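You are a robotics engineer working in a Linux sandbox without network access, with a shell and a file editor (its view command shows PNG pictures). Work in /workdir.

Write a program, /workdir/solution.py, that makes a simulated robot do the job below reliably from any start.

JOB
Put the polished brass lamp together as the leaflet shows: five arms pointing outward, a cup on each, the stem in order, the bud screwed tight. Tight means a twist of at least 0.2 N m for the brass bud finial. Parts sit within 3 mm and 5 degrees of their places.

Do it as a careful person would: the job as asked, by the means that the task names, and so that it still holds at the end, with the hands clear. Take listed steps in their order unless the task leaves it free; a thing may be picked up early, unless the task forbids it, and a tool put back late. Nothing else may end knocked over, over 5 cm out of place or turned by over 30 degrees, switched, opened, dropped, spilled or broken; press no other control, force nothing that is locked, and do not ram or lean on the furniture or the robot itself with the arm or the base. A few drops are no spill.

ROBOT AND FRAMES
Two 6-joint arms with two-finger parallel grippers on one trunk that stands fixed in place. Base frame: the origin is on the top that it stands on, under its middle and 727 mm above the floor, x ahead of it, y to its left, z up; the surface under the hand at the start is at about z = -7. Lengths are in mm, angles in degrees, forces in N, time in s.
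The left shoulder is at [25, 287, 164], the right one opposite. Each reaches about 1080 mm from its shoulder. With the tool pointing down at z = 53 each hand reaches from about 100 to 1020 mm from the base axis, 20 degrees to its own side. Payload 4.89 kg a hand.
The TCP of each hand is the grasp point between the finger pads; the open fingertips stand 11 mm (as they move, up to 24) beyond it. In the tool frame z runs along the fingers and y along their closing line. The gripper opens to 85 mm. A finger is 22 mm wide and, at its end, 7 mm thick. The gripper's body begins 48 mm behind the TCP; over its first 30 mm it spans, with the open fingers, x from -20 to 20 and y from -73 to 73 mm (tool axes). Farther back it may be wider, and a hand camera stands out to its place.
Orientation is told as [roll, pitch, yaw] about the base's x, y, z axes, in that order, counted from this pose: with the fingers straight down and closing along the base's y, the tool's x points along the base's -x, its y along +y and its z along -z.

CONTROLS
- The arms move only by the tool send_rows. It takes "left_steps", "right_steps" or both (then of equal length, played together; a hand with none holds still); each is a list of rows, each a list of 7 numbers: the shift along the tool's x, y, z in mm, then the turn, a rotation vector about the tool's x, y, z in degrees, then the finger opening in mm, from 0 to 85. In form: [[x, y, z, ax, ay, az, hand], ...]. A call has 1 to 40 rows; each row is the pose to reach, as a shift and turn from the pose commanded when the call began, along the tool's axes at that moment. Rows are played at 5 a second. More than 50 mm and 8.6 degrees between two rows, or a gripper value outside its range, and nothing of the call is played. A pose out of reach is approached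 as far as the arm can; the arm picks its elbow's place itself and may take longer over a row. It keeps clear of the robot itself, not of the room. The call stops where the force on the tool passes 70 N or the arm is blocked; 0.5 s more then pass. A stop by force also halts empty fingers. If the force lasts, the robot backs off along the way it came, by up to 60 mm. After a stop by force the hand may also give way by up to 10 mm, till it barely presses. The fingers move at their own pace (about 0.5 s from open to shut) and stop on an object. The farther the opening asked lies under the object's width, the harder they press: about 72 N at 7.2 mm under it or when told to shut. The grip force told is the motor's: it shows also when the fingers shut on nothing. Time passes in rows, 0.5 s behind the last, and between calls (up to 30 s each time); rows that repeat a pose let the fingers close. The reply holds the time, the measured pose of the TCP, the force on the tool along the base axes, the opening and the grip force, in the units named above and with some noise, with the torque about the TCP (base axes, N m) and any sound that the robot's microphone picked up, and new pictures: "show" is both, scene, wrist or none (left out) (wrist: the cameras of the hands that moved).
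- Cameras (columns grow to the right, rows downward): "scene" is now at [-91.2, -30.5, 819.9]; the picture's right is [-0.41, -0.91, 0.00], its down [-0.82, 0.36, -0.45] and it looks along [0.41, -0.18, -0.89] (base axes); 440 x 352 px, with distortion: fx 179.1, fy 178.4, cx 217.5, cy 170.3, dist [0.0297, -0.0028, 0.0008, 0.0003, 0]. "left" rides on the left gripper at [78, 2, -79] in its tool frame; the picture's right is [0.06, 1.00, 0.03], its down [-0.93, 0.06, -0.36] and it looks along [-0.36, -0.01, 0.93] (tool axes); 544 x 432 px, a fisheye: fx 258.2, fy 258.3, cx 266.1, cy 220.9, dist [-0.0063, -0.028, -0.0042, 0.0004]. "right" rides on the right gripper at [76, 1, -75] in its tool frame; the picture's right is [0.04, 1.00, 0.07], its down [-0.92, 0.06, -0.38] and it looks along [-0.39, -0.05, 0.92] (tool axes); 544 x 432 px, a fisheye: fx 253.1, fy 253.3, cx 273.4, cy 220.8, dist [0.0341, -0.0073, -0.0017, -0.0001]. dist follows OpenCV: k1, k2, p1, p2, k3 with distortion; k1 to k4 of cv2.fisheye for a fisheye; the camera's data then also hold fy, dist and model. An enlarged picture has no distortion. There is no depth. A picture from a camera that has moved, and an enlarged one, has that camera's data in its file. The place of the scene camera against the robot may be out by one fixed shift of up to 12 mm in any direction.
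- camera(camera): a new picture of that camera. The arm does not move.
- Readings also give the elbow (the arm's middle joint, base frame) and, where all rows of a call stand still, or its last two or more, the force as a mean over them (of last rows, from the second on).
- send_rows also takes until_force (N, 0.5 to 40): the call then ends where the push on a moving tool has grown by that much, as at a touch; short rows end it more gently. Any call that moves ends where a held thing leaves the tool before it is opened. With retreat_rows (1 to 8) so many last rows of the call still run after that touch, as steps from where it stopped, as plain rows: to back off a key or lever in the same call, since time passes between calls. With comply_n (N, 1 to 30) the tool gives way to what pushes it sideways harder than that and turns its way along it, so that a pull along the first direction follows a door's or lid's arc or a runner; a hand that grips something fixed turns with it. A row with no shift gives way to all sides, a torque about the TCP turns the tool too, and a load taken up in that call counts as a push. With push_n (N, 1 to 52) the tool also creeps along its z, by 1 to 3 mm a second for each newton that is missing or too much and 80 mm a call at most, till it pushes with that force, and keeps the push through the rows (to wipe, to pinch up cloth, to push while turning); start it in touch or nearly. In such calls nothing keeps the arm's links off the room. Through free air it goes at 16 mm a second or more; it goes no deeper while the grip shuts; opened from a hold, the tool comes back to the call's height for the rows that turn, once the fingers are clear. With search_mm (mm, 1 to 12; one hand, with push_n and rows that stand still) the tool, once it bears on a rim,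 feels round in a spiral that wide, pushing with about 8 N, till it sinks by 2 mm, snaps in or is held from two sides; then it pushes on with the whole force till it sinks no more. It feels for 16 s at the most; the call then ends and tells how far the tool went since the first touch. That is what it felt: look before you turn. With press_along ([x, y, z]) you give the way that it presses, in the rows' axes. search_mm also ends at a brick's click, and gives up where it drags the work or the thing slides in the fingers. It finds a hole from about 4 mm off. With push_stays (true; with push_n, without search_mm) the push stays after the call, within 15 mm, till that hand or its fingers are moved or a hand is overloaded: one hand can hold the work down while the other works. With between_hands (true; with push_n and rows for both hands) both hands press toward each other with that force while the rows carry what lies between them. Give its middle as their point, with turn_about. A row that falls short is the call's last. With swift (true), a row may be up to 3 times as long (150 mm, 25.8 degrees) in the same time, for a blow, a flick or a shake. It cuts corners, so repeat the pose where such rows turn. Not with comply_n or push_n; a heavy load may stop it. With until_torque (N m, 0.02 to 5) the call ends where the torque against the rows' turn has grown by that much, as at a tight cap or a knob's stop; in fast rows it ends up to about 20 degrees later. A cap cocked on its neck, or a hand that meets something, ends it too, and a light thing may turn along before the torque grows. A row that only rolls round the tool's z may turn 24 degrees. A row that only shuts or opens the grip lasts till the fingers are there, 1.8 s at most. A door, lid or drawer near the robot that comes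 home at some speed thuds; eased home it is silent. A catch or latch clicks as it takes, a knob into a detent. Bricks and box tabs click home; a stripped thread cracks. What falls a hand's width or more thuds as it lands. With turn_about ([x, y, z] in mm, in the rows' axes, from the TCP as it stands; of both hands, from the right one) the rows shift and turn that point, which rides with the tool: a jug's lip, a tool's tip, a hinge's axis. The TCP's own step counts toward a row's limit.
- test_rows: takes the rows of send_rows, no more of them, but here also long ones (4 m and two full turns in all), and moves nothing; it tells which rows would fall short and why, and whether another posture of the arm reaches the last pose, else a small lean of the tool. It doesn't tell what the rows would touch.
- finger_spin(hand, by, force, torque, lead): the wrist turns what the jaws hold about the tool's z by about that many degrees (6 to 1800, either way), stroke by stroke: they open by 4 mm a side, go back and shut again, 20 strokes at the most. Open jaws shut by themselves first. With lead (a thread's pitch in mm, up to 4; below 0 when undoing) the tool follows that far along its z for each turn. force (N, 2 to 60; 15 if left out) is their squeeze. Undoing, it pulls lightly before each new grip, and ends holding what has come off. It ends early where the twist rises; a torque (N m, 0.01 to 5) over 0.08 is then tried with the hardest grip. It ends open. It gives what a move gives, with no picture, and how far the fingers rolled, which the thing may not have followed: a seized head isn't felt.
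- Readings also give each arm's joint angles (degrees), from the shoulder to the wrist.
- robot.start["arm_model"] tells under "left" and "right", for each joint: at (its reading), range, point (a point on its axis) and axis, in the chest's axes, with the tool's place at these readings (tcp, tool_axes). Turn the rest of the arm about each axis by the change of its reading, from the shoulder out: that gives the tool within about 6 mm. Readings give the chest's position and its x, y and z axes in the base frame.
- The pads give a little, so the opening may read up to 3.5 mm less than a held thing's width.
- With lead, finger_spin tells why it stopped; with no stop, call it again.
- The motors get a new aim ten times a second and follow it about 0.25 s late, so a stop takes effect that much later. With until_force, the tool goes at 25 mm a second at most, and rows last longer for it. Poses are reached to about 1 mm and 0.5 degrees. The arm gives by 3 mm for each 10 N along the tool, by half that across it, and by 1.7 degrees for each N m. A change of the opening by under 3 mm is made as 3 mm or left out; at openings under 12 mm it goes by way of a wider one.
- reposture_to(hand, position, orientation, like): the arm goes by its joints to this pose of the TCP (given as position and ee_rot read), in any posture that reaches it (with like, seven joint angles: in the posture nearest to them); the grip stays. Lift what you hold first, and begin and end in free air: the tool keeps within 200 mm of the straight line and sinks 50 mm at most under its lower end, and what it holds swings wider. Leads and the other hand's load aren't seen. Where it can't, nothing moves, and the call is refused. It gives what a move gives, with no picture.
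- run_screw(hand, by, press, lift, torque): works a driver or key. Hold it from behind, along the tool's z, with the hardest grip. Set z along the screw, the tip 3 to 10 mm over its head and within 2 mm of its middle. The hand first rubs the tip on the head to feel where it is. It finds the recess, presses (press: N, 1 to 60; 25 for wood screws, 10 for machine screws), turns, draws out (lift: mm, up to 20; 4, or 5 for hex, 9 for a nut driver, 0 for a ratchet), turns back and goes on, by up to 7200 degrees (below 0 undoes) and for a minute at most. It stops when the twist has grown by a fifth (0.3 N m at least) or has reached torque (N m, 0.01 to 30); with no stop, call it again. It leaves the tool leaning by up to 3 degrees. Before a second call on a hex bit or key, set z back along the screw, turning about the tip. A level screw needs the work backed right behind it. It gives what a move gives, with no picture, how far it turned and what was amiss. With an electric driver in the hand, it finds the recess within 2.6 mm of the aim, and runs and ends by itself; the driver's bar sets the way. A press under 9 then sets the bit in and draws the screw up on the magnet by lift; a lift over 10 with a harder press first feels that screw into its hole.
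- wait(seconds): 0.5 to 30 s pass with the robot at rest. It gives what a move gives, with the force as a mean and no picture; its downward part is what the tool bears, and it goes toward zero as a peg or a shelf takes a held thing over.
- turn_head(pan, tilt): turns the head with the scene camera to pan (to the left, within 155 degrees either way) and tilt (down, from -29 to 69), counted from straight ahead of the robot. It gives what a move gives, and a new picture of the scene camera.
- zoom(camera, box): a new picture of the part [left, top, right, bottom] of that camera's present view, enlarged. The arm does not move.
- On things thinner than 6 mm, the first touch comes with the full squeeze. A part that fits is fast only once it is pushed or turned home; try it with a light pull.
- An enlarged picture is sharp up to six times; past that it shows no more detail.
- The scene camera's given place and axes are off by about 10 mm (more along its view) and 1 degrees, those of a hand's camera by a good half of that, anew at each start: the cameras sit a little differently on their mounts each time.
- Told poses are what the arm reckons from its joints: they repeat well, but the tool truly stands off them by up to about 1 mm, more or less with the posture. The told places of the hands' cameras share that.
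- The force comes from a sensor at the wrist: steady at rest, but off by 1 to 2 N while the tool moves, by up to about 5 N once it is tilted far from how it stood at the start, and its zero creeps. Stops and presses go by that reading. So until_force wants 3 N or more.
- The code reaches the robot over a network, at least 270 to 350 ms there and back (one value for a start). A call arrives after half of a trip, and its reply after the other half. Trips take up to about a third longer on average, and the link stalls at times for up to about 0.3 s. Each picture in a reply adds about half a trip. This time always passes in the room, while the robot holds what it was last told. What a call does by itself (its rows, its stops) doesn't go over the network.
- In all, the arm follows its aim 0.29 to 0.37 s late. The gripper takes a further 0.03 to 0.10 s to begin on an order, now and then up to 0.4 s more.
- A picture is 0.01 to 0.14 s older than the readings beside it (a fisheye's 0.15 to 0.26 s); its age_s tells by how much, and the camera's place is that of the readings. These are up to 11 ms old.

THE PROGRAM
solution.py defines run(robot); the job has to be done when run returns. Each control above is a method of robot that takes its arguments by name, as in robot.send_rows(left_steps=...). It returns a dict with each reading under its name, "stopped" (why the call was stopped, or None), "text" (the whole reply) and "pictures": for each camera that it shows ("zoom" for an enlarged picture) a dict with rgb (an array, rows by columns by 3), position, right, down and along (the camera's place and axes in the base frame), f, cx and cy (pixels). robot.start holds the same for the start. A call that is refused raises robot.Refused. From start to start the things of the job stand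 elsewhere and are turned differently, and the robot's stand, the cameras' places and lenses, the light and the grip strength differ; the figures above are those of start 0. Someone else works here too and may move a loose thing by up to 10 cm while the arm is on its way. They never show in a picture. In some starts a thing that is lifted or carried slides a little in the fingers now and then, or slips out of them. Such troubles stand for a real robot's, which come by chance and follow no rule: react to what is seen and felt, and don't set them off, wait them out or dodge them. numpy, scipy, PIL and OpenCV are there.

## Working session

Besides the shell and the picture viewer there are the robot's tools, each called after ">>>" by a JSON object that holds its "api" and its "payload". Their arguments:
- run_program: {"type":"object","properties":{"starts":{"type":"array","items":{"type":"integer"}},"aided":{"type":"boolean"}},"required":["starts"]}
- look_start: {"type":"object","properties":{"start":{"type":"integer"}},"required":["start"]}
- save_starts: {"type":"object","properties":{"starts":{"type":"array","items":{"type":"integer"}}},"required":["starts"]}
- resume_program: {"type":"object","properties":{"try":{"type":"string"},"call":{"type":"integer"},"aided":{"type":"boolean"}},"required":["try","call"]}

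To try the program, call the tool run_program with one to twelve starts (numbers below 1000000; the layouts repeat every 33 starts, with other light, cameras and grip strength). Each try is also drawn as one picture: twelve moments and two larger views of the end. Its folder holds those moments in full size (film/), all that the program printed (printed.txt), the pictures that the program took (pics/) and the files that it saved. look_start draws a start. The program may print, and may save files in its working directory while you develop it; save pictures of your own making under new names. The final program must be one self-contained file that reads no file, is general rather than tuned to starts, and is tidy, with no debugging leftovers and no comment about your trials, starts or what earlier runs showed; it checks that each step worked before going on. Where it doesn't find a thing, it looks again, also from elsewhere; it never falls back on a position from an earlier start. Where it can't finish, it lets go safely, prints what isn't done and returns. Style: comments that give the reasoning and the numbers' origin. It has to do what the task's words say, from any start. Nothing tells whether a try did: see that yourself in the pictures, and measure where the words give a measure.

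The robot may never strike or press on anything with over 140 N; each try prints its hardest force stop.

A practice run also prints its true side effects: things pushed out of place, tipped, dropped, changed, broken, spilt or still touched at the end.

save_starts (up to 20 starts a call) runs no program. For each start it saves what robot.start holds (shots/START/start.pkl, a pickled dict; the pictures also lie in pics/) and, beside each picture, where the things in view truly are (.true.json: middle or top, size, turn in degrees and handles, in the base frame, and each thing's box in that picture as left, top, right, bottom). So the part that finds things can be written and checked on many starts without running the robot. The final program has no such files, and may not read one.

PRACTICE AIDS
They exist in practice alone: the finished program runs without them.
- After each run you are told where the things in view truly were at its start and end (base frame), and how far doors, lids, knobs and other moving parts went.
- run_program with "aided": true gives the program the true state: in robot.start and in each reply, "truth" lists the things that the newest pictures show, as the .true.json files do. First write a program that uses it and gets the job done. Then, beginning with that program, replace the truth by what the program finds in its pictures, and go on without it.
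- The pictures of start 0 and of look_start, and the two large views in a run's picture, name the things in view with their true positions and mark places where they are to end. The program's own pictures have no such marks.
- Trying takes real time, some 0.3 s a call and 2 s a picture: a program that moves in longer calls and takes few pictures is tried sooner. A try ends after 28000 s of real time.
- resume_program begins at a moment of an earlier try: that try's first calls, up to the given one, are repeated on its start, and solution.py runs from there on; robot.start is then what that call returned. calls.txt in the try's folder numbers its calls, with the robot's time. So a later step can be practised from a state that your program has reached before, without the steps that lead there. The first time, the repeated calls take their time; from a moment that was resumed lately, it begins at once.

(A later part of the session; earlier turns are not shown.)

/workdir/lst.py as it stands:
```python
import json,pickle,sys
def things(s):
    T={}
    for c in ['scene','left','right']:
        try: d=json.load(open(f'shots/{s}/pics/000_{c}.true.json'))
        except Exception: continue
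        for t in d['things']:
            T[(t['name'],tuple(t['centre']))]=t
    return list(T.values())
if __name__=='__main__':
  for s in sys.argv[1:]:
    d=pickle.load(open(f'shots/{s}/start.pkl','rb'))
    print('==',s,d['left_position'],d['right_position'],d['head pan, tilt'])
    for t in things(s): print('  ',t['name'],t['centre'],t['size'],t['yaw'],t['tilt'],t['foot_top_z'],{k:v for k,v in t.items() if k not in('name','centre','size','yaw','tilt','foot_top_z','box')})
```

```bash
cd /workdir && cat src/20_vision.py src/30_body.py
```

```text
# ----------------------------------------------------------------------------
# Seeing. Polished brass mirrors the mat and the room, so its colour says
# little; parts are known by their edges, and placed by fitting their shapes.
# ----------------------------------------------------------------------------


def sample(image, uv):
    """Bilinear look-up of an image at an (n, m, 2) array of pixels."""
    return cv2.remap(image, uv.astype(np.float32), None, cv2.INTER_LINEAR)


class View:
    """A picture with its camera. `mount` corrects the camera's told place."""

    BINS = 12   # edge directions that the coarse search tells apart

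    def __init__(self, picture, mount=np.eye(4), blockers=()):
        self.picture, self.rgb = picture, picture["rgb"]
        self.told = pose(picture["position"], axes_along(picture["along"], picture["right"]))
        self.T = self.told @ mount
        self.size = np.array(self.rgb.shape[1::-1])
        self.focal = np.array([picture["f"], picture.get("fy", picture["f"])])
        self.middle = np.array([picture["cx"], picture["cy"]])
        self.blockers = list(blockers)   # the things that may stand before what is looked for

    @property
    def eye(self):
        return self.T[:3, 3]

    def pixels(self, p):
        """Pixels of points in the camera's own frame, after OpenCV's lens models."""
        model = self.picture.get("model")
        if model == "fisheye":
            r = np.hypot(p[..., 0], p[..., 1]) + 1e-9
            t = np.arctan2(r, p[..., 2])
            bent = t * np.polyval([*self.picture["dist"][::-1], 1], t * t)
            xy = p[..., :2] * np.where(t < 1.0, bent / r, 99)[..., None]   # black beyond 1 rad
        else:
            xy = p[..., :2] / np.maximum(p[..., 2:], 1e-3)
            if model:
                k1, k2 = self.picture["dist"][:2]   # the other terms are under a pixel
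                r2 = np.minimum(np.sum(xy * xy, -1, keepdims=True), 4)
                xy = xy * (1 + k1 * r2 + k2 * r2 * r2)
        return xy * self.focal + self.middle

    def project(self, points):
        return self.pixels(into(self.T, points))

    def within(self, uv, border=3):
        return np.all((uv > border) & (uv < self.size - 1 - border), -1)

    def sees(self, points, border=3):
        seen = self.within(self.project(points), border)
        for thing in self.blockers:
            seen[seen] = ~thing.hides(self.eye, points[seen])
        return seen

    def scale(self, point):
        """Pixels to the millimetre at a point."""
        p = into(self.T, point)
        return self.focal[0] / max(norm(p) if self.picture.get("model") == "fisheye" else p[2], 1)

    @cached_property
    def channels(self):
        """Log brightness and two log colour ratios: a shadow changes only the first."""
        r, g, b = np.log(cv2.GaussianBlur(self.rgb.astype(np.float32), (0, 0), 0.8) + 16).transpose(2, 0, 1)
        return np.dstack([(r + g + b) / 3, 1.5 * (r - g), 1.5 * (g - b)])

    @cached_property
    def slopes(self):
        """The channels' slopes along columns and rows."""
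        return [cv2.Sobel(self.channels, cv2.CV_32F, *d, scale=1 / 8) for d in ((1, 0), (0, 1))]

    @cached_property
    def gradient(self):
        """The slopes in units of the picture's grain."""
        gx, gy = self.slopes
        grain = max(np.median(np.sqrt((gx * gx + gy * gy).sum(-1))[::4, ::4]), 0.003)
        return gx / grain, gy / grain

    def shrunk(self, point, scale):
        """This view with no more than so many pixels to the millimetre at a point."""
        size = np.round(self.size * min(scale / self.scale(point), 1)).astype(int)
        (f, fy), (cx, cy) = self.focal * size / self.size, (self.middle + 0.5) * size / self.size - 0.5
        rgb = cv2.resize(self.rgb, tuple(size), interpolation=cv2.INTER_AREA)
        return View({**self.picture, "rgb": rgb, "f": f, "fy": fy, "cx": cx, "cy": cy},
                    inv(self.told) @ self.T, self.blockers)

    @cached_property
    def evidence(self):
        """For each direction of the normal, a map of how near (within 3 pixels) a clear edge runs."""
        gx, gy = self.slopes
        xx, xy, yy = (gx * gx).sum(-1), (gx * gy).sum(-1), (gy * gy).sum(-1)
        turn, strength = 0.5 * np.arctan2(2 * xy, xx - yy), np.sqrt(np.hypot(2 * xy, xx - yy))
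        here, across = np.dstack(np.meshgrid(*map(np.arange, self.size))), np.dstack([np.cos(turn), np.sin(turn)])
        crest = strength >= np.maximum(sample(strength, here + across), sample(strength, here - across))
        clear = crest * strength ** 2 / (strength ** 2 + 0.025 ** 2)   # wood grain stays under 0.01 a pixel
        maps = []
        for k in range(self.BINS):
            edge = clear * (np.cos(2 * (turn - np.pi * k / self.BINS)) > 0.8)
            spread = [share * cv2.dilate(edge, cv2.getStructuringElement(cv2.MORPH_ELLIPSE, (size, size)))
                      for size, share in ((1, 1), (3, 0.9), (5, 0.55), (7, 0.2))]
            maps.append(np.max(spread, 0))
        return np.array(maps)

    def edges_of(self, shape, T):
        """The shape's edge points in view (in its own frame), their pixels and image normals."""
        local, tangents = shape.edges(into(T, self.eye))
        points = apply(T, local)
        uv = self.project(points)
        seen = self.sees(points)
        d = self.project(points + 0.1 * tangents @ T[:3, :3].T) - uv
        seen &= norm(d) > 0.02 * self.scale(T[:3, 3])   # not seen end on
        d = unit(d[seen])
        return local[seen], uv[seen], np.c_[d[:, 1], -d[:, 0]]

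    def nearest_edges(self, uv, normals, reach):
        """For each pixel the offset along its normal to a like-directed edge, and its clarity (0 to 1)."""
        steps = np.arange(-int(reach) - 2, int(reach) + 3)
        at = uv[:, None] + steps[:, None] * normals[:, None]
        side = 1.5 * np.c_[normals[:, 1], -normals[:, 0]][:, None]
        gx, gy = (sum(sample(g, at + k * side) for k in (-1, 0, 1)) / 3 for g in self.gradient)
        nx, ny = normals.T[:, :, None, None]
        strength = np.maximum(norm(gx * nx + gy * ny) - 1.5 * norm(gx * ny - gy * nx), 0)
        a, b, c = strength[:, :-2], strength[:, 1:-1], strength[:, 2:]
        clarity = b * b / (b * b + 4) * ((b >= a) & (b > c))
        best = np.argmax(clarity * b ** 0.3 * np.exp(-(steps[1:-1] / reach) ** 2), 1)
        a, b, c, clarity = (x[np.arange(len(uv)), best] for x in (a, b, c, clarity))
        return steps[best + 1] + np.clip(0.5 * (c - a) / np.maximum(2 * b - a - c, 1e-6), -1, 1), clarity


def nudge(T, step, centre=np.zeros(3)):
    """T shifted by step[:3] and turned by step[3:] about `centre`, all in its own axes."""
    return T @ pose(centre + step[:3], rot(step[3:])) @ pose(-centre)


def edge_equations(view, shape, T, reach):
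    """Linear equations that pull a shape's edges onto the picture's, looking `reach` mm either way.

    Gives the slopes for a nudge of the part and for one of the camera, the offsets
    (all in mm at the part), and each edge point's support between 0 and 1.
    """
    local, uv, normals = view.edges_of(shape, T)
    if not len(uv):
        return np.zeros((0, 6)), np.zeros((0, 6)), np.zeros(0), np.zeros(0)
    seen_from = inv(view.T) @ T
    p = apply(seen_from, local)
    slope = np.stack([np.sum((view.pixels(p + 0.01 * e) - uv) * normals, -1) for e in np.eye(3)], -1) / 0.01
    scale = np.median(norm(slope))
    reach = max(reach * scale, 1.5)
    offset, clarity = view.nearest_edges(uv, normals, reach)
    support = clarity * np.maximum(1 - (offset / (1.2 * reach)) ** 2, 0) ** 2
    slope /= scale
    own = slope @ seen_from[:3, :3]
    return (np.c_[own, np.radians(np.cross(local - shape.centre, own))],
            -np.c_[slope, np.radians(np.cross(p, slope))], offset / scale, support)


def solve(slopes, offsets, weights, stiffness, slack=0):
    """Weighted least squares, with springs that hold each unknown to `slack`."""
    return np.linalg.solve(slopes.T @ (slopes * weights[:, None]) + np.diag(stiffness),
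                           slopes.T @ (offsets * weights) + stiffness * slack)


def fit(shape, T, views, reaches, doubt):
    """Refines a pose. `doubt` is how far it may be out: mm along, degrees about its axes.

    Gives the pose and the support of each edge point.
    """
    stiffness, gone = 1 / np.maximum(doubt, 1e-4) ** 2, np.zeros(6)
    for reach in reaches:
        slopes, _, offsets, support = map(np.concatenate, zip(*(edge_equations(v, shape, T, reach) for v in views)))
        # Neighbouring edge points err together, so each counts as good to `reach` only.
        step = solve(slopes, offsets, support / reach ** 2, stiffness, -gone)
        T, gone = nudge(T, step, shape.centre), gone + step
    return T, support


def sweep(view, shape, T, shifts):
    """Slides a shape's edges over a coarse view; gives the best (score, pose)."""
    local, _, normals = view.edges_of(shape, T)
    if len(local) < 15:
        return 0.0, T
    local, normals = (x[::1 + len(x) // 160] for x in (local, normals))
    bins = np.round(np.arctan2(normals[:, 1], normals[:, 0]) / np.pi * view.BINS).astype(int) % view.BINS
    u, v = np.clip(view.project(apply(T, local) + shifts[:, None]) + 0.5, 0, view.size - 1).astype(int).T
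    scores = view.evidence[bins[:, None], v, u].sum(0) / (len(local) + 10)   # few points prove little
    return scores.max(), pose(shifts[scores.argmax()]) @ T


def disc(radius, step):
    """Level shifts up to a radius."""
    along = np.arange(-(radius // step), radius // step + 1) * step
    shifts = grid(along, along).reshape(-1, 3)
    return shifts[norm(shifts) <= radius]

# ----------------------------------------------------------------------------
# The robot's body. Lengths are those of robot.start["arm_model"] for the right
# arm; the left one is its mirror image. Girths are taken from pictures.
# ----------------------------------------------------------------------------

SHOULDER = np.array([60.0, -420.0, 164.1])
UPPER_ARM, FOREARM, SIDE_STEP, WRIST, TOOL_LENGTH = 425.0, 392.0, 134.0, 100.0, 242.0
MIRROR = {"right": np.eye(4), "left": np.diag([1.0, -1, 1, 1])}
# The joints' ranges, less a reserve, and short of the stretched elbow and the aligned wrist.
JOINT_LOW, JOINT_HIGH = np.array([[-165, -90, 14, -61, 16, -170], [165, 107, 160, 268, 164, 170]], float)


def balls(a, b, radius):
    """A row of overlapping balls from a to b."""
    count = int(np.ceil(norm(np.subtract(b, a)) / (0.9 * radius))) + 1
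    return np.c_[np.linspace(a, b, count), np.full(count, float(radius))]


def both_sides(rows):
    return np.vstack([rows, rows * (1, -1, 1, 1)])


# Balls round each link in its own frame, with 10 mm to spare on the arm and 2 mm on the hand.
LINKS = [np.vstack([balls((0, 0, -20), (0, 0, 0), 70), balls((0, 50, 0), (0, 158, 0), 72)]),
         np.vstack([balls((0, 138, 70), (0, 138, 370), 62), balls((0, 27, 425), (0, 147, 425), 70)]),
         np.vstack([balls((0, 7, 70), (0, 7, 340), 50), balls((0, -13, 392), (0, 90, 392), 52)]),
         balls((-10, 0, 0), (60, 0, 0), 52),
         np.vstack([balls((0, 0, -262), (0, 0, -160), 50), balls((0, 0, -135), (0, 0, -115), 43),
                    balls((0, -20, -86), (0, 20, -86), 26),                                     # palm
                    balls((48, 0, -112), (60, 0, -106), 17), balls((72, 0, -97), (88, 0, -95), 23),   # camera
                    both_sides(balls((-41, 8, -93), (-41, 8, -108), 17))])]                     # cable box
ARM_BALLS = sum(map(len, LINKS[:-1]))


def fingertip(opening):
    """How far the fingertips stand beyond the TCP: they swing on links 57 mm long."""
    return np.sqrt(57.0 ** 2 - (opening / 2 - 5) ** 2) - 32.5


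def finger_balls(opening):
    y, z = opening / 2, fingertip(opening)
    across = [(11, y + dy, z, 0) for dy in (0, 7.5)]                                 # the tip's corners
    across += [(7.5, y + 3.8, z - dz, 3.8) for dz in np.linspace(3.8, 34, 6)]        # pad
    across += [(3, y + 9.5, z - 11, 5.5), (3, y + 11, z - 21, 6.5), (5, y + 14, z - 33, 8),   # its back
               (6, y + 22, z - 49, 11), (13, y + 7.5, z - 45, 7.5)]                  # knuckles
    across += [(12, y + 7.5 + t * (5.7 - y), z - 45 - t * (z + 32.5), 9) for t in (0.25, 0.5, 0.75)]
    across += [(4, y + 25 + t * (35 - y), z - 51 - t * (z + 29), 13) for t in (0.33, 0.67, 1)]
    return both_sides(np.array([(x, y, z, r) for half, y, z, r in across
                                for x in np.linspace(-half, half, 2 if half < 7 else 3)]))


def link_frames(side, q):
    """The frames of the five LINKS for joint angles q (..., 6); the last is the tool's."""
    def turn(axis, by, at=(0, 0, 0)):
        return pose(at, rot(np.multiply.outer(by.ravel(), axis)).reshape(by.shape + (3, 3)))

    q = np.moveaxis(q, -1, 0)
    frames = [turn(UP, q[0], SHOULDER)]
    for joint in (turn(EY, q[1]), turn(EY, q[2], UPPER_ARM * UP), turn(EY, -q[3], (0, SIDE_STEP, FOREARM)),
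                  turn(EX, 90 - q[4], WRIST * EX) @ pose(axes=DOWN) @ turn(UP, q[5], TOOL_LENGTH * UP)):
        frames.append(frames[-1] @ joint)
    frames = [MIRROR[side] @ frame for frame in frames]
    return frames[:-1] + [frames[-1] @ MIRROR[side]]


def joints_for(side, T):
    """Joint angles for tool poses, with the elbow up as at the start; NaN where out of reach."""
    T = MIRROR[side] @ T @ MIRROR[side]
    along = T[..., :3, 2]
    wrist = T[..., :3, 3] - TOOL_LENGTH * along - SHOULDER
    ahead = np.sqrt(np.maximum(wrist[..., 0] ** 2 + wrist[..., 1] ** 2 - SIDE_STEP ** 2, 0))
    pan = np.arctan2(wrist[..., 1], wrist[..., 0]) - np.arctan2(SIDE_STEP, ahead)
    forward = np.stack([np.cos(pan), np.sin(pan), 0 * pan], -1)
    sideways = np.einsum("...i,...ij", np.cross(UP, forward), T[..., :3, :3])   # in the tool's axes
    pitch = np.arctan2(-np.sum(along * forward, -1), -along[..., 2])
    x, z = ahead - WRIST * np.cos(pitch), wrist[..., 2] + WRIST * np.sin(pitch)
    elbow = np.arccos(np.clip((x * x + z * z - UPPER_ARM ** 2 - FOREARM ** 2) / (2 * UPPER_ARM * FOREARM), -1, 1))
    lift = np.arctan2(x, z) - np.arctan2(FOREARM * np.sin(elbow), UPPER_ARM + FOREARM * np.cos(elbow))
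    q = np.degrees(np.stack([(pan + np.pi) % (2 * np.pi) - np.pi, lift, elbow, lift + elbow - pitch,
                             np.arccos(np.clip(sideways[..., 2], -1, 1)),
                             np.arctan2(sideways[..., 0], sideways[..., 1])], -1))
    # With the wrist nearly over the shoulder, the first joint would whip round.
    reached = np.all((q >= JOINT_LOW) & (q <= JOINT_HIGH), -1) & (ahead > 60)
    return np.where(reached[..., None], q, np.nan)


def carried(frames, rows):
    """Balls that ride on a frame, or on each of a stack of frames."""
    centres = rows[:, :3] @ np.swapaxes(frames[..., :3, :3], -1, -2) + frames[..., None, :3, 3]
    return np.concatenate([centres, np.broadcast_to(rows[:, 3:], centres.shape[:-1] + (1,))], -1)


# What stands fixed in the base frame: the arms' pedestals and the scene camera's mast.
TRUNK = Thing(Shape("trunk", [Tube((0, 0, 0), (0, 0, 45), 50), Block((-115, -35, 70), (78, 35, 110)),
                              Tube((0, 0, 100), (-105, 0, 550), 28), Tube((-105, 0, 550), (-160, 0, 800), 36),
                              Tube((-170, 0, 840), (-110, 0, 830), 85)]), margin=8)
PEDESTALS = {side: Thing(Shape("pedestal", [Turned([(0, -15), (78, -15), (78, 25), (64, 40), (64, 150), (0, 150)], 8)]),
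                         pose(apply(MIRROR[side], SHOULDER * (1, 1, 0))), 3) for side in HANDS}
```

```bash
cd /workdir && cat src/40_rig.py src/50_find.py
```

```text
# ----------------------------------------------------------------------------
# The workplace, and moving in it. The robot keeps clear only of itself, so
# every way is checked here against the furniture and all that has been seen.
# ----------------------------------------------------------------------------

# The furniture is told in the bench frame, which is found from the mat: its origin lies
# in the mat's top, x runs across the mat to the back wall. Measured on rectified pictures.
MAT = Block((-150, -640, -9), (150, 180, 0))
TABLE = Block((-400, -1400, -80), (400, 545, -9))
RACK = Block((-135, -53, 0), (135, -27, 35))


def furniture(bench):
    def slope(name, foot, lean, low, high, margin):
        return Thing(Shape(name, [Block(low, high)]), bench @ pose(foot, rot(lean * EY)), margin)

    walls = [Block((400, -2000, -800), (900, 1000, 2000)), Block((-1200, -2000, -800), (-750, 1000, 2000)),
             Block((-1200, 545, -800), (900, 1000, 2000)), Block((-1200, -2000, -800), (900, -1400, 2000)),
             Block((100, -2000, 755), (400, 1000, 2000)),          # shelf
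             Block((-300, -1190, -9), (-80, -860, 65))]            # a crumpled shirt
    return [Thing(Shape("table", [TABLE, MAT]), bench), Thing(Shape("rack", [RACK]), bench),
            slope("leaflet", (175, 0, -9), 19.4, (0, -100, 0), (200, 325, 320), 10),
            Thing(Shape("walls", walls), bench, 20),
            slope("brackets", (400, 0, 590), -56.6, (0, -1400, 0), (200, 545, 300), 5)]


HEADROOM = 66    # mm over the mat: ways between places pass above any loose part, seen or not
BERTH = 12       # mm kept from everything on those ways
LEVERS = np.array([10, 10, 10, 6, 5, 2.5])   # mm that the hand moves for a degree of each joint, about
ROW_SHIFT, ROW_TURN = 46, 8                  # just under what one row may move


def strain(q):
    """A cost for joint angles within 30 degrees of their limits."""
    return 3 * np.maximum(30 - np.minimum(q - JOINT_LOW, JOINT_HIGH - q), 0).sum(-1)


def around(point, distances, elevations, headings=range(0, 360, 30)):
    """Places to look at a point from."""
    return np.array([point + d * rot(h * UP) @ rot(-e * EY) @ EX
                     for d in distances for e in elevations for h in headings])


# A straight way between a tool pose T and free air: `out` is the shift, q the joint angles along it.
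Way = collections.namedtuple("Way", "cost T out q load opening")


class Trouble(Exception):
    """A step did not work out."""


class Rig:
    """The robot with what it knows of its surroundings."""

    def __init__(self, robot):
        self.robot, self.reading = robot, robot.start
        self.bench, self.room, self.things = np.eye(4), [], []
        self.hands = [Hand(self, side) for side in HANDS]
        self.hands[0].other, self.hands[1].other = self.hands[::-1]
        self.random = np.random.default_rng(0)

    def call(self, control, **arguments):
        try:
            reply = getattr(self.robot, control)(**arguments)
        except self.robot.Refused as refusal:
            raise Trouble(f"{control} was refused: {refusal}") from None
        if "left_position" in reply:
            self.reading = reply
        return reply

    def set_bench(self, bench):
        self.bench, self.room = bench, furniture(bench)

    def zoom(self, camera, whole, point, radius):
        """An enlarged picture of a ball round a point. `whole` is the camera's present view."""
        middle = whole.project(point)
        half = max(radius * whole.scale(point), whole.size[0] / 12)   # no more detail past six times
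        low, high = np.clip([middle - half, middle + half], 0, whole.size).round().astype(int)
        if not whole.within(middle):
            raise Trouble("the place is out of the camera's view")
        return self.call("zoom", camera=camera, box=[*map(int, low), *map(int, high)])["pictures"]["zoom"]


class Hand:
    def __init__(self, rig, side):
        self.rig, self.side, self.other = rig, side, None
        self.opening, self.held = 85.0, None   # `held` is a Thing in the tool's frame
        self.lens = rig.reading["pictures"][side]
        self.camera, self.mount = inv(self.T) @ View(self.lens).told, np.eye(4)
        self.shoulder = Thing(Shape("shoulder", [Tube((0, 0, 0), (0, 0, 200), 80)]), pose(apply(MIRROR[side], SHOULDER)))

    def read(self, name):
        return np.array(self.rig.reading[f"{self.side}_{name}"], float)

    @property
    def T(self):
        return pose(self.read("position"),
                    Rotation.from_euler("xyz", self.read("ee_rot"), degrees=True).as_matrix() @ DOWN)

    @property
    def q(self):
        return np.delete(self.read("joint angles"), 2)   # the third reading is no real joint

    # --- Clearance

    def body(self, q=None):
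        """This arm as an obstacle to the other, with one wide ball for the fingers and their load."""
        frames = link_frames(self.side, self.q if q is None else q)
        rows = [carried(f, link) for f, link in zip(frames + frames[-1:], LINKS + [np.array([[0.0, 0, -15, 85]])])]
        return Thing(Shape("robot arm", [Balls(np.concatenate(rows, -2).reshape(-1, 4))]), margin=10)

    def obstacles(self, *but):
        return [t for t in self.rig.room + self.rig.things if t not in but] + [TRUNK, PEDESTALS[self.other.side]]

    def clearance(self, q, obstacles, opening, held=None):
        """For each row of joint angles: the least gap to the obstacles and to the arm itself
        (gaps over 60 mm count as 60), and the height of the lowest point over the mat."""
        tool = [LINKS[-1], finger_balls(opening)]
        if held:
            tool.append(np.c_[apply(held.T, held.shape.skin), np.zeros(len(held.shape.skin))])
        links = [carried(f, rows) for f, rows in zip(link_frames(self.side, q), LINKS[:-1] + [np.vstack(tool)])]
        body, outer = np.concatenate(links, 1), np.concatenate(links[2:], 1)
        least = np.full(len(q), 60.0)
        for thing, rows in [(t, body) for t in obstacles] + [(PEDESTALS[self.side], outer)]:
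            near = norm(rows[..., :3] - thing.centre) - rows[..., 3] < thing.shape.radius + thing.margin + 60
            if near.any():
                gaps = np.full(near.shape, 60.0)
                gaps[near] = thing.distance(rows[near][:, :3]) - rows[near][:, 3]
                least = np.minimum(least, gaps.min(1))
        for i, (inner, hand) in enumerate(zip(np.concatenate(links[:3], 1), links[-1][:, 4:])):
            # The hand's place against its own arm is well known, so a gap there counts threefold.
            least[i] = min(least[i], 3 * (cdist(inner[:, :3], hand[:, :3]) - inner[:, 3:] - hand[:, 3]).min())
        return least, (outer[..., 2] - outer[..., 3]).min(1) - self.rig.bench[2, 3]

    def leeway(self, q, obstacles, opening, held=None):
        """Clearance for ways between places, which also keep the headroom."""
        least, lowest = self.clearance(q, obstacles, opening, held)
        return np.minimum(least, lowest - HEADROOM)

    def way_to(self, poses, costs, opening, but=(), load=None, rise=40, slanting=False):
        """The cheapest Way to one of the tool poses, or None.

        `load` is what the hand holds on the way in or out, if anything, in the frame of each pose;
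        the way goes straight up by `rise` at least or, if `slanting`, back along the fingers.
        """
        q = joints_for(self.side, poses)
        crowding = np.maximum(500 - self.other.shoulder.distance(poses[:, :3, 3]), 0)
        costs = costs + strain(q) + 0.04 * norm((q - self.q) * LEVERS) + 0.2 * crowding
        order = np.argsort(costs)[:np.isfinite(costs).sum()]
        if not len(order):
            return None
        ground, others = self.rig.room[:2], self.obstacles(*but, *self.rig.room[:2]) + [self.other.shoulder]
        order = order[self.clearance(q[order], ground + others, opening)[0] > 0.3]
        lengths, best = np.r_[0:30:7.5, 30:rise + 170:15], None
        for i, slant in itertools.product(order, range(1 + slanting)):
            if best and costs[i] + 30 * slant >= best.cost:
                continue
            out = -poses[i, :3, 2] if slant else UP
            line = joints_for(self.side, pose(np.outer(lengths, out)) @ poses[i])
            line = line[:np.argmax(np.r_[np.isnan(line[:, 0]), True])]
            room, lowest = self.clearance(line, ground + others + list(but), opening, load and load[i])
            free = np.flatnonzero((np.minimum(room, lowest - HEADROOM) > BERTH) & (lengths[:len(line)] >= rise))
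            if not len(free):
                continue
            line = line[:free[0] + 1]
            least = self.clearance(line, others, opening)[0].min()
            if slanting:   # a part that is picked may brush a neighbour, but must not be lifted into the lamp
                least = min(least, self.clearance(line, others, opening, load[i])[0].min() + 5)
            cost = costs[i] + 30 * slant + 1.5 * max(12 - least, 0) ** 2
            if least > 0.3 and (not best or cost < best.cost):
                best = Way(cost, poses[i], lengths[free[0]] * out, line, load and load[i], opening)
        return best

    # --- Moving

    def send(self, poses, **options):
        """Plays tool poses as rows; gives the last reply."""
        for first in range(0, len(poses), 40):
            steps = inv(self.T) @ np.array(poses[first:first + 40])
            rows = np.c_[steps[:, :3, 3], rotvec(steps[:, :3, :3]), np.full(len(steps), self.opening)]
            reply = self.rig.call("send_rows", **{f"{self.side}_steps": rows.round(3).tolist()}, **options)
            if reply["stopped"]:
                break
        return reply

    def follow(self, poses):
        """Plays poses that are expected to touch nothing, and checks the arrival."""
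        reply = self.send(poses)
        if reply["stopped"]:
            raise Trouble(f"the {self.side} arm was stopped: {reply['stopped']}")
        if norm(self.T[:3, 3] - poses[-1][:3, 3]) > 15:
            raise Trouble(f"the {self.side} arm fell short")

    def straight(self, goal, step=ROW_SHIFT):
        """Poses on the straight way to a goal."""
        way = inv(self.T) @ goal
        shift, turn = way[:3, 3], rotvec(way[:3, :3])
        share = np.linspace(0, 1, 2 + int(max(norm(shift) / step, norm(turn) / ROW_TURN)))[1:, None]
        return list(self.T @ pose(share * shift, rot(share * turn)))

    def move(self, goal, step=30):
        self.follow(self.straight(goal, step) + [goal])   # the arm lags by about a row

    def grip(self, opening):
        self.opening = float(opening)
        self.send([self.T])
        return float(self.read("finger_gap"))

    def route(self, goal):
        """Corners of a free way in joint space: trees grown from both ends, then cut short."""
        start, obstacles, random = self.q, self.obstacles() + [self.other.body()], self.rig.random
        ends = np.array([start, goal])
        cramped = self.leeway(ends, obstacles, self.opening, self.held)

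        def free_part(a, b):
            q = np.linspace(a, b, 2 + int(norm((b - a) * LEVERS) / BERTH))[1:]
            # Close to an end that is cramped itself, it is enough to gain room.
            needed = np.minimum((cramped - 3 + 0.1 * cdist(q * LEVERS, ends * LEVERS)).min(1), BERTH)
            free = self.leeway(q, obstacles, self.opening, self.held) >= needed
            free &= ~np.isnan(joints_for(self.side, link_frames(self.side, q)[-1])[:, 0]) | (needed < BERTH) \
                | (norm((q - start) * LEVERS) < 60)
            return q[:np.argmin(np.r_[free, False])], free.all()

        def grow(tree, target):
            branch = min(tree, key=lambda b: norm((b[-1] - target) * LEVERS))
            q, reached = free_part(branch[-1], target)
            if reached or len(q) > 4:
                tree.append(branch + [target if reached else q[-3]])
            return reached

        trees = [[start]], [[goal]]
        for attempt in range(400):
            one, two = trees[attempt % 2], trees[1 - attempt % 2]
            if attempt:
                spread = min(60 + 6 * attempt, 500)   # try small detours first, upward ones above all
                detour = (random.normal(size=6) - (0, 0.7, 0.7, 0.8, 0, 0)) * spread / LEVERS
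                grow(one, np.clip(start + random.random() * (goal - start) + detour, JOINT_LOW, JOINT_HIGH))
            if grow(two, one[-1][-1]):
                break
        else:
            raise Trouble(f"no free way for the {self.side} arm")
        corners = trees[0][-1] + trees[1][-1][-2::-1]
        for _ in range(2 * (len(corners) > 2)):   # once from either end
            rest = [q for a, b in zip(corners, corners[1:]) for q in np.linspace(a, b, 4)[1:]]
            corners = corners[:1]
            while rest:
                far = next((i for i in range(len(rest) - 1, 0, -1) if free_part(corners[-1], rest[i])[1]), 0)
                corners, rest = corners + [rest[far]], rest[far + 1:]
            corners.reverse()
        return corners

    def travel(self, goal):
        """Goes to joint angles by a free way."""
        corners = self.route(goal)
        for a, b in zip(corners, corners[1:]):   # a call for each leg, as the arm would cut the corners
            fine = link_frames(self.side, np.linspace(a, b, 1000))[-1]
            steps = inv(fine[:-1]) @ fine[1:]
            rows = np.cumsum(np.maximum(norm(steps[:, :3, 3]) / ROW_SHIFT, norm(rotvec(steps[:, :3, :3])) / ROW_TURN))
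            marks = np.linspace(0, rows[-1], 2 + int(rows[-1]))[1:-1]
            self.follow([*fine[np.searchsorted(rows, marks)], fine[-1], fine[-1]])

    def make_room(self, q):
        """Parks the other arm clear of these joint angles of this one, unless it is so already."""
        other, swept = self.other, self.body(np.array(q))
        if other.clearance(other.q[None], [swept], other.opening)[0][0] > 35:
            return
        # The tool points down throughout; the arm is more or less folded and turned aside.
        parks = np.array([(pan, lift, elbow, lift + elbow, 90, 0) for pan in range(-150, 151, 15)
                          for lift, elbow in ((0, 95), (-15, 112), (-30, 125), (-45, 110), (-45, 140), (-60, 125))], float)
        parks = parks[other.leeway(parks, other.obstacles() + [self.body()], other.opening, other.held) > BERTH]
        room = other.clearance(parks, [Thing(swept.shape, margin=150)], other.opening)[0] + 140
        if not len(parks) or room.max() < BERTH:
            raise Trouble(f"the {other.side} arm cannot make room")
        other.travel(parks[np.argmax(room - 1000 * (room < BERTH) - 0.1 * norm((parks - other.q) * LEVERS))])

    # --- Looking

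    def fingers(self):
        """The hand's own parts that its camera sees."""
        gap = float(self.read("finger_gap"))
        pads = [Block((-11.5, y, fingertip(gap) - 38), (11.5, y + 8, fingertip(gap) + 0.5))
                for y in (gap / 2, -gap / 2 - 8)]
        rows = np.vstack([finger_balls(gap), LINKS[-1][LINKS[-1][:, 0] == 0]])
        return Thing(Shape("fingers", pads + [Balls(rows)]), self.T)

    def vantage(self, point, eyes, costs=0, but=()):
        """The cheapest (cost, joint angles) that put the camera at one of `eyes`, facing a point."""
        costs = costs + np.zeros(len(eyes))
        probes = point + np.vstack([np.zeros(3), 15 * np.eye(3)[:2], -15 * np.eye(3)[:2]])
        walls = [t for t in self.obstacles(*but) if t is not self.rig.room[0]] + [PEDESTALS[self.side]]
        costs += [600 * np.any([t.hides(eye, probes) for t in walls if t.distance(point) > 0], 0).mean() for eye in eyes]
        # The point is kept 10 degrees over the picture's middle, away from the fingers.
        rolls = pose(axes=rot(np.outer(np.arange(0, 360, 30), UP)) @ rot(-10 * EX)) @ inv(self.camera @ self.mount)
        q = joints_for(self.side, np.concatenate([pose(eye, axes_along(point - eye)) @ rolls for eye in eyes]))
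        costs = np.repeat(costs, len(rolls)) + 0.25 * norm((q - self.q) * LEVERS) + strain(q)
        order, obstacles = np.argsort(costs)[:np.isfinite(costs).sum()], self.obstacles() + [self.other.shoulder]
        for some in (order[i:i + 30] for i in range(0, len(order), 30)):
            for i in some[self.leeway(q[some], obstacles, self.opening, self.held) > BERTH]:
                arm = Thing(Shape("robot arm", [Balls(self.body(q[i]).shape.solids[0].rows[:ARM_BALLS])]))
                if not arm.hides(eyes[i // len(rolls)], point[None])[0]:
                    return costs[i], q[i]
        return np.inf, None

    def go(self, q):
        self.make_room([q])
        self.travel(q)

    def look(self, point=None, radius=None, but=()):
        """The camera's whole view, or an enlarged one of a ball round a point."""
        if point is None:
            picture = self.rig.call("camera", camera=self.side)["pictures"][self.side]
        else:
            whole = View(self.lens)
            whole.T = self.T @ self.camera @ self.mount
            picture = self.rig.zoom(self.side, whole, point, radius)
        blockers = [Thing(t.shape, t.T) for t in self.rig.things + self.rig.room[1:3] if t not in but]
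        if self.held and self.held not in but:
            blockers.append(Thing(self.held.shape, self.T @ self.held.T, 1))
        return View(picture, self.mount, blockers + [self.fingers(), TRUNK, *PEDESTALS.values()])

# ----------------------------------------------------------------------------
# Finding the mat, the foot and the loose parts.
# ----------------------------------------------------------------------------

MAT_MIDDLE, BRAID = (MAT.low + MAT.high) * (0.5, 0.5, 0), 6   # a light braid, 6 mm wide, hems the dark mat


def find_mat(views, guess, reach, turns, cell, slack):
    """The bench frame that lays the mat's outline best on the braid, and how much braid was seen.

    It looks `reach` mm round the guess; the views may disagree by `slack` mm.
    """
    sides = np.round(((MAT.high - MAT.low)[:2] - BRAID) / cell).astype(int)
    spare, beside = round(reach / cell), round(7 / cell) + 1
    ground = grid(*((np.arange(-spare, n + spare + 1) - n / 2) * cell for n in sides))
    frames = [guess @ pose(MAT_MIDDLE, rot(turn * UP)) for turn in turns]
    scores = np.zeros((len(views), len(turns), 2 * spare + 1, 2 * spare + 1), np.float32)
    for view, maps in zip(views, scores):
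        green = np.log(view.rgb[..., 1].astype(np.float32) + 16)
        for frame, score in zip(frames, maps):
            uv = view.project(apply(frame, ground))
            light, red = sample(green, uv), sample(view.channels[..., 1], uv) * view.within(uv)
            for axis, inward in itertools.product((0, 1), (1, -1)):
                # The braid is much lighter than the red mat on one side, and no darker than the table.
                inner, outer = (light - np.roll(light, -way * beside, axis) for way in (inward, -inward))
                braid = np.clip(np.minimum(inner, outer + 0.08) / 0.25, 0, 1) \
                    * np.clip(np.roll(red, -inward * beside, axis) / 0.15 - 1.3, 0, 1)
                run = np.cumsum(np.moveaxis(braid, axis, 0), 1)
                run = run[:2 * spare + 1] if inward > 0 else run[sides[axis]:]
                score += np.moveaxis(run[:, sides[1 - axis]:] - run[:, :2 * spare + 1], 0, axis) / (2 * sides.sum())
    window = np.array([1, round(slack / cell), round(slack / cell)])
    agreed = sum(ndimage.maximum_filter(s, 2 * window + 1) + 0.1 * s for s in scores)
    k, *shift = np.unravel_index(agreed.argmax(), agreed.shape)
    return frames[k] @ pose(np.r_[np.subtract(shift, spare) * cell, 0] - MAT_MIDDLE), agreed.max() / 1.1
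```

```bash
cd /workdir && cat dev/e6.py dev/aid.py dev/util.py dev/mock.py
```

```text
Grip=collections.namedtuple('Grip','point width inset pitches')
GRIPS={BRANCH:Grip((4.4,0,13),12,8.5,(-22,-30,-40)),
 BELL:Grip((0,0,8.5),40,5,(-38,-44,58)),BALL:Grip((0,0,14),38,8,(-38,-44,58)),COLUMN:Grip((0,0,48),30,8.5,(0,-20,-40,-48)),
 BOWL:Grip((0,0,26),20,9,(0,-15,15)),COLLAR:Grip((0,0,10),32,7,(0,-15,15)),BUD:Grip((0,0,33),30,8.5,(45,-45)),CUP:Grip((0,0,22),40,8.5,(0,-15,-30,15,30))}
def grasps(thing,g,pitch):
    if thing.shape is BRANCH: turns=[0]
    elif angle(thing.axis,UP)<8: turns=np.arange(0,360,15)
    else: turns=heading(UP@thing.T[:3,:3])+np.array([0,180])
    R=thing.T[:3,:3]@rot(np.outer(turns,UP))@rot(pitch*EY)@DOWN
    if thing.shape is BRANCH: R=thing.T[:3,:3]@rot([180*UP])@rot(pitch*EY)@DOWN
    pad=np.c_[np.clip(-2*R[:,2,0],-1,1)*max(11-g.inset,0),np.zeros(len(R)),np.full(len(R),fingertip(g.width)-g.inset)]
    return pose(apply(thing.T,g.point),R)@pose(-pad)
def plan(rig,thing,goal,rise,g=None,hands=None):
    g=g or GRIPS[thing.shape];best=None
    for h in hands or rig.hands:
        for k,pitch in enumerate(g.pitches):
            P=grasps(thing,g,pitch)
            a=h.way_to(P,10*k,g.width+12,[thing],[Thing(thing.shape,inv(p)@thing.T) for p in P],slanting=True)
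            if not a: continue
            turns=[0] if thing.shape is BRANCH else np.arange(0,360,12)
            Q=goal@pose(axes=rot(np.outer(turns,UP)))@inv(a.load.T)
            rig.things.remove(thing);b=h.way_to(Q,0,g.width+10,[],[a.load]*len(Q),rise);rig.things.append(thing)
            if b and (not best or a.cost+b.cost<best[0]): best=a.cost+b.cost,h,a,b,pitch
    if not best: raise Trouble('no plan '+thing.shape.name)
    print('PLAN',thing.shape.name,best[1].side,'pitch',best[4],'cost %.0f %.0f'%(best[2].cost,best[3].cost),best[2].out,best[3].out)
    return best[1:4]
def calibrate(h,foot):
    V=[];p=foot.T[:3,3]+(0,0,80);h0=heading(h.shoulder.T[:3,3]-p)
    for d,e,a in ((260,45,-70),(260,65,0),(240,30,30),(260,55,100)):
        c,q=h.vantage(p,around(p,[d],[e],h0+a+np.array([-20,0,20])),but=[foot])
        if q is None: continue
        h.go(q);V.append(keep('foot',h,h.look(p,70,[foot])))
    T=foot.T;m=np.eye(4)
    for reach in (10,10,8,6,5,4,3,2,1.5,1,1,.7,.7):
        for v in V: v.T=v.told@m
        a,b,o,s=map(np.concatenate,zip(*(edge_equations(v,FOOT,T,reach) for v in V)))
        st=solve(np.c_[a,b],o,s/reach**2,1/np.array([20,20,20,1e-3,1e-3,20,10,10,10,1,1,1.])**2)
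        T=nudge(T,st[:6],FOOT.centre);m=nudge(m,st[6:])
    h.mount=m;foot.T=T;print('cal',h.side,len(V),T[:3,3],m[:3,3],rotvec(m[:3,:3]),s.mean())
def diff(A,B): return np.r_[B[:3,3]-A[:3,3],rotvec(B[:3,:3]@A[:3,:3].T)]
def in_hand(h):
    T=h.T@h.held.T;sh=h.held.shape
    v=keep('held '+sh.name,h,h.look(apply(T,sh.centre),sh.radius*1.1,[h.held]),at=T)
    T2,s=fit(sh,T,[v],(2,1.5,1,1,.7,.5,.5),[1,1,1,3,3,3 if sh is BRANCH else 0])
    print('  in hand',diff(h.held.T,inv(h.T)@T2),len(s),s.mean().round(2));h.held.T=inv(h.T)@T2
def pick(h,thing,a):
    rig=h.rig;h.opening=a.opening;h.make_room(a.q);h.travel(a.q[-1]);sh=thing.shape
    v=keep('pre '+sh.name,h,h.look(thing.centre,sh.radius*1.5,[thing]),at=thing.T)
    T,s=fit(sh,thing.T,[v],(3,2,1.5,1,1,.7,.5),[2,2,.3,2,2,2] if sh is BRANCH else [2,2,.3,0,0,0] if thing.axis[2]>.9 else [2,2,2,4,4,0])
    print('  pre',diff(thing.T,T),s.mean().round(2));thing.T=T
    G=T@inv(a.load.T);h.move(pose(unit(a.out)*25)@G)
    h.send(h.straight(G,5),until_force=8);say(h,'  down');h.grip(0);say(h,'  grip')
    rig.things.remove(thing);h.held=Thing(sh,inv(h.T)@T)
    h.move(pose(unit(a.out)*25)@h.T,8);say(h,'  lifted');h.move(pose(a.out)@G)
def insert(h,thing,b,entry,target=None,push=8):
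    rig=h.rig;goal=b.T@b.load.T;h.make_room(b.q);h.travel(b.q[-1]);in_hand(h)
    if target is not None:
        c=apply(target.T,(0,0,90)) if target.shape is FOOT else target.centre
        v=keep('target '+target.shape.name,h,h.look(c,60,[target]),at=target.T)
        T,s=fit(target.shape,target.T,[v],(3,2,1.5,1,1,.7,.5),[2,2,.2,0,0,2] if target.shape is FOOT else [.5,.5,.2,2,2,3])
        print('  target',diff(target.T,T),len(s),s.mean().round(2));goal=T@inv(target.T)@goal;target.T=T
    G=goal@inv(h.held.T);up=goal[:3,2]
    h.move(pose(up*(entry+4))@G,20);print('  err',diff(pose(up*(entry+4))@G,h.T));say(h,'  above')
    keep('above',h,h.look(goal[:3,3]+up*entry,25))
    height=lambda:(h.T@h.held.T)[2,3]-goal[2,3]
    r=h.send(h.straight(pose(up*max(entry-8,-2))@G,2),until_force=4);say(h,'  enter h=%.1f'%height())
    if entry and height()>entry-3:
        r=h.send([h.T]*2,push_n=push,search_mm=3,press_along=(-up@h.T[:3,:3]).tolist());say(h,'  search h=%.1f'%height())
        d=diff(G,h.T);print('  found at',d);G=pose(d[:3]-up*(d[:3]@up))@G
    if height()>1:
        r=h.send(h.straight(pose(-2*up)@G,5),until_force=6);say(h,'  seat h=%.1f'%height())
    return G
def release(h,thing,b):
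    thing.T=h.T@h.held.T;h.held=None;thing.margin=0;h.rig.things.append(thing)
    h.grip(b.opening);say(h,'  open');h.move(pose(b.out)@b.T)
    v=keep('placed '+thing.shape.name,h,h.look(thing.centre,thing.shape.radius*1.5,[thing]),at=thing.T)
    T,s=fit(thing.shape,thing.T,[v],(3,2,1.5,1,1,.7,.5),[.5,.5,2,3,3,3 if thing.shape is BRANCH else 0])
    print('  placed',diff(b.T@b.load.T,T),s.mean().round(2));thing.T=T
def run(robot):
    rig=Rig(robot);from_truth(rig,robot.start['truth'])
    bud=Thing(BUD,pose([132,-70,14],rot(90*EX))@pose(-BUD.centre),0);rig.things.append(bud)
    L,R=rig.hands;foot=rig.things[0];by=lambda s:[t for t in rig.things if t.shape is s]
    try:
        calibrate(R,foot);calibrate(L,foot)
        arms=by(BRANCH);cups=by(CUP)
        for k,t in enumerate(arms):
            t.T=rig.bench@pose((56*k-112,-40,35.6),rot(90*UP)@rot(3*EY))
            goal=foot.T@pose(axes=rot(72*k*UP))@pose((30,0,HUB_TOP))
            h,a,b=plan(rig,t,goal,45);pick(h,t,a);insert(h,t,b,16.5,foot);release(h,t,b)
        z=HUB_TOP
        for s in (BELL,BALL,COLUMN,BOWL,COLLAR):
            t=by(s)[0];drop=22*(s is BELL);goal=foot.T@pose((0,0,z+drop));e=ROD_TOP-z-drop
            if s is BELL:
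                h,a,b=plan(rig,t,pose((250,-230,foot.T[2,3])),40,Grip((0,0,8.5),40,6.5,(0,20,-20,35)));pick(h,t,a);insert(h,t,b,0);release(h,t,b);t.T=pose(t.T[:3,3])
            h,a,b=plan(rig,t,goal,e+25);pick(h,t,a);insert(h,t,b,e,foot if s is BELL else None);release(h,t,b);t.T=foot.T@pose((0,0,z));z+=s.height
        goal=pose((250,-230,foot.T[2,3]))
        h,a,b=plan(rig,bud,goal,40);pick(h,bud,a);insert(h,bud,b,0);release(h,bud,b);bud.T=pose(bud.T[:3,3])
        goal=foot.T@pose((0,0,z))
        h,a,b=plan(rig,bud,goal,40,Grip((0,0,33),30,26,(0,)));pick(h,bud,a);insert(h,bud,b,ROD_TOP-z)
        for i in range(4):
            rig.call('finger_spin',hand=h.side,by=1800,force=15,torque=.35,lead=1.25);say(h,'spin')
            if rig.reading['stopped']: break
        release(h,bud,b)
        for t,arm in zip(cups,arms):
            goal=arm.T@pose(PIN)
            h,a,b=plan(rig,t,goal,50);pick(h,t,a);insert(h,t,b,9.2,arm);release(h,t,b)
    except Exception: traceback.print_exc()
    save()

# ---- development only
import pickle,time,traceback
np.set_printoptions(precision=2,suppress=True,linewidth=170)
LOG=[]
KIND={'branch lamp foot':FOOT,'brass lamp arm':BRANCH,'small oil cup':CUP,'brass bell piece':BELL,'brass ball piece':BALL,'brass column':COLUMN,'large oil bowl':BOWL,'brass collar':COLLAR,'brass bud finial':BUD}
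def from_truth(rig,truth):
    if isinstance(truth,dict): truth=truth['things']
    C=np.array([a['centre'] for a in truth if 'arm' in a['name']]);d=C[-1]-C[0]
    z0=[t for t in truth if 'foot' in t['name']][0]['foot_top_z'][0]
    rig.set_bench(pose([*C.mean(0)[:2],z0],rot(heading(d)*UP)))
    for t in truth:
        s=KIND.get(t['name'])
        if s is None: continue
        R=rot((t['yaw']-18*(s is FOOT))*UP)
        if s is BRANCH: R=rig.bench[:3,:3]@rot(90*UP)@rot(t['tilt']*EY)
        rig.things.append(Thing(s,pose(t['centre'],R)@pose(-s.centre),0 if t['tilt']<6 else 15))
def keep(tag,hand,view,**k):
    LOG.append(dict(tag=tag,hand=hand.side if hand else 'scene',pic=view.picture,T=hand.T if hand else None,gap=float(hand.read('finger_gap')) if hand else 0,**k));return view
def save(): pickle.dump(LOG,open('log.pkl','wb'))
def say(h,tag=''):
    r=h.rig.reading
    print(tag,'t',r['time'],h.T[:3,3],h.read('ee_rot'),'F',h.read('ft_force'),'M',h.read('wrist_torque'),'gap',h.read('finger_gap'),h.read('finger_force'),'|',r['stopped'],[l for l in r['text'].split('\n') if not l.startswith(('left_','right_','chest','head','time','stopped'))])
import sys,pickle,glob,time; sys.path.insert(0,'/workdir/dev');sys.path.insert(0,'/workdir')
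from lamp import *
np.set_printoptions(precision=2,suppress=True,linewidth=170)
def draw(v,items,sc=1,text=''):
    im=cv2.resize(v.rgb,None,fx=sc,fy=sc,interpolation=cv2.INTER_CUBIC).copy()
    for shape,T in items:
        _,uv,n=v.edges_of(shape,T);s=edge_equations(v,shape,T,0.6)[3]
        for p,w in zip(uv,s): cv2.circle(im,tuple(int(x) for x in np.round(((p+.5)*sc-.5)*16)),12,(int(255*(1-w)),int(255*w),255 if w<.3 else 0),-1,cv2.LINE_AA,4)
    for i,t in enumerate(text.split('\n')): cv2.putText(im,t,(3,14+14*i),0,.45,(255,255,255),1,cv2.LINE_AA)
    return im
def tile(ims,cols,out='/workdir/pics/m0.png'):
    h=max(i.shape[0] for i in ims);w=max(i.shape[1] for i in ims);W=np.zeros((h*((len(ims)+cols-1)//cols),w*cols,3),'u1')
    for k,i in enumerate(ims): W[k//cols*h:k//cols*h+i.shape[0],k%cols*w:k%cols*w+i.shape[1]]=i
    cv2.imwrite(out,W[...,::-1])
import sys,pickle,copy;sys.path.insert(0,'/workdir')
import numpy as np
import solution as S
from lst import things
from scipy.spatial.transform import Rotation
class Mock:
    class Refused(Exception): pass
    def __init__(s,n):
        s.start=pickle.load(open(f'/workdir/shots/{n}/start.pkl','rb'));s.start['truth']=things(n);s.r=dict(s.start)
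    def T(s,h): return S.pose(s.r[h+'_position'],Rotation.from_euler('xyz',s.r[h+'_ee_rot'],degrees=True).as_matrix()@S.DOWN)
    def send_rows(s,**k):
        s.r=dict(s.r)
        for h in S.HANDS:
            rows=k.get(h+'_steps')
            if not rows: continue
            T0=s.T(h);P=T0;assert len(rows)<=40
            for r in rows:
                T=T0@S.pose(r[:3],S.rot(r[3:6]));D=S.inv(P)@T;P=T
                assert S.norm(D[:3,3])<=50 and S.norm(S.rotvec(D[:3,:3]))<=8.6,(D,)
            q=S.joints_for(h,T)
            if not np.isnan(q[0]): s.r[h+'_joint angles']=np.insert(q,2,0)
            s.r[h+'_position']=T[:3,3];s.r[h+'_ee_rot']=Rotation.from_matrix(T[:3,:3]@S.DOWN).as_euler('xyz',degrees=True);s.r[h+'_finger_gap']=rows[-1][6]
            s.r['time']=round(s.r['time']+.2*len(rows)+.85,1)
        return s.r
    def zoom(s,camera,box): return {'pictures':{'zoom':s.start['pictures'][camera]}}
    def camera(s,camera): return {'pictures':{camera:s.start['pictures'][camera]}}
if __name__=='__main__':
    import os;os.chdir('/tmp') if 0 else None
    for n in sys.argv[1:]: S.run(Mock(int(n)))
```

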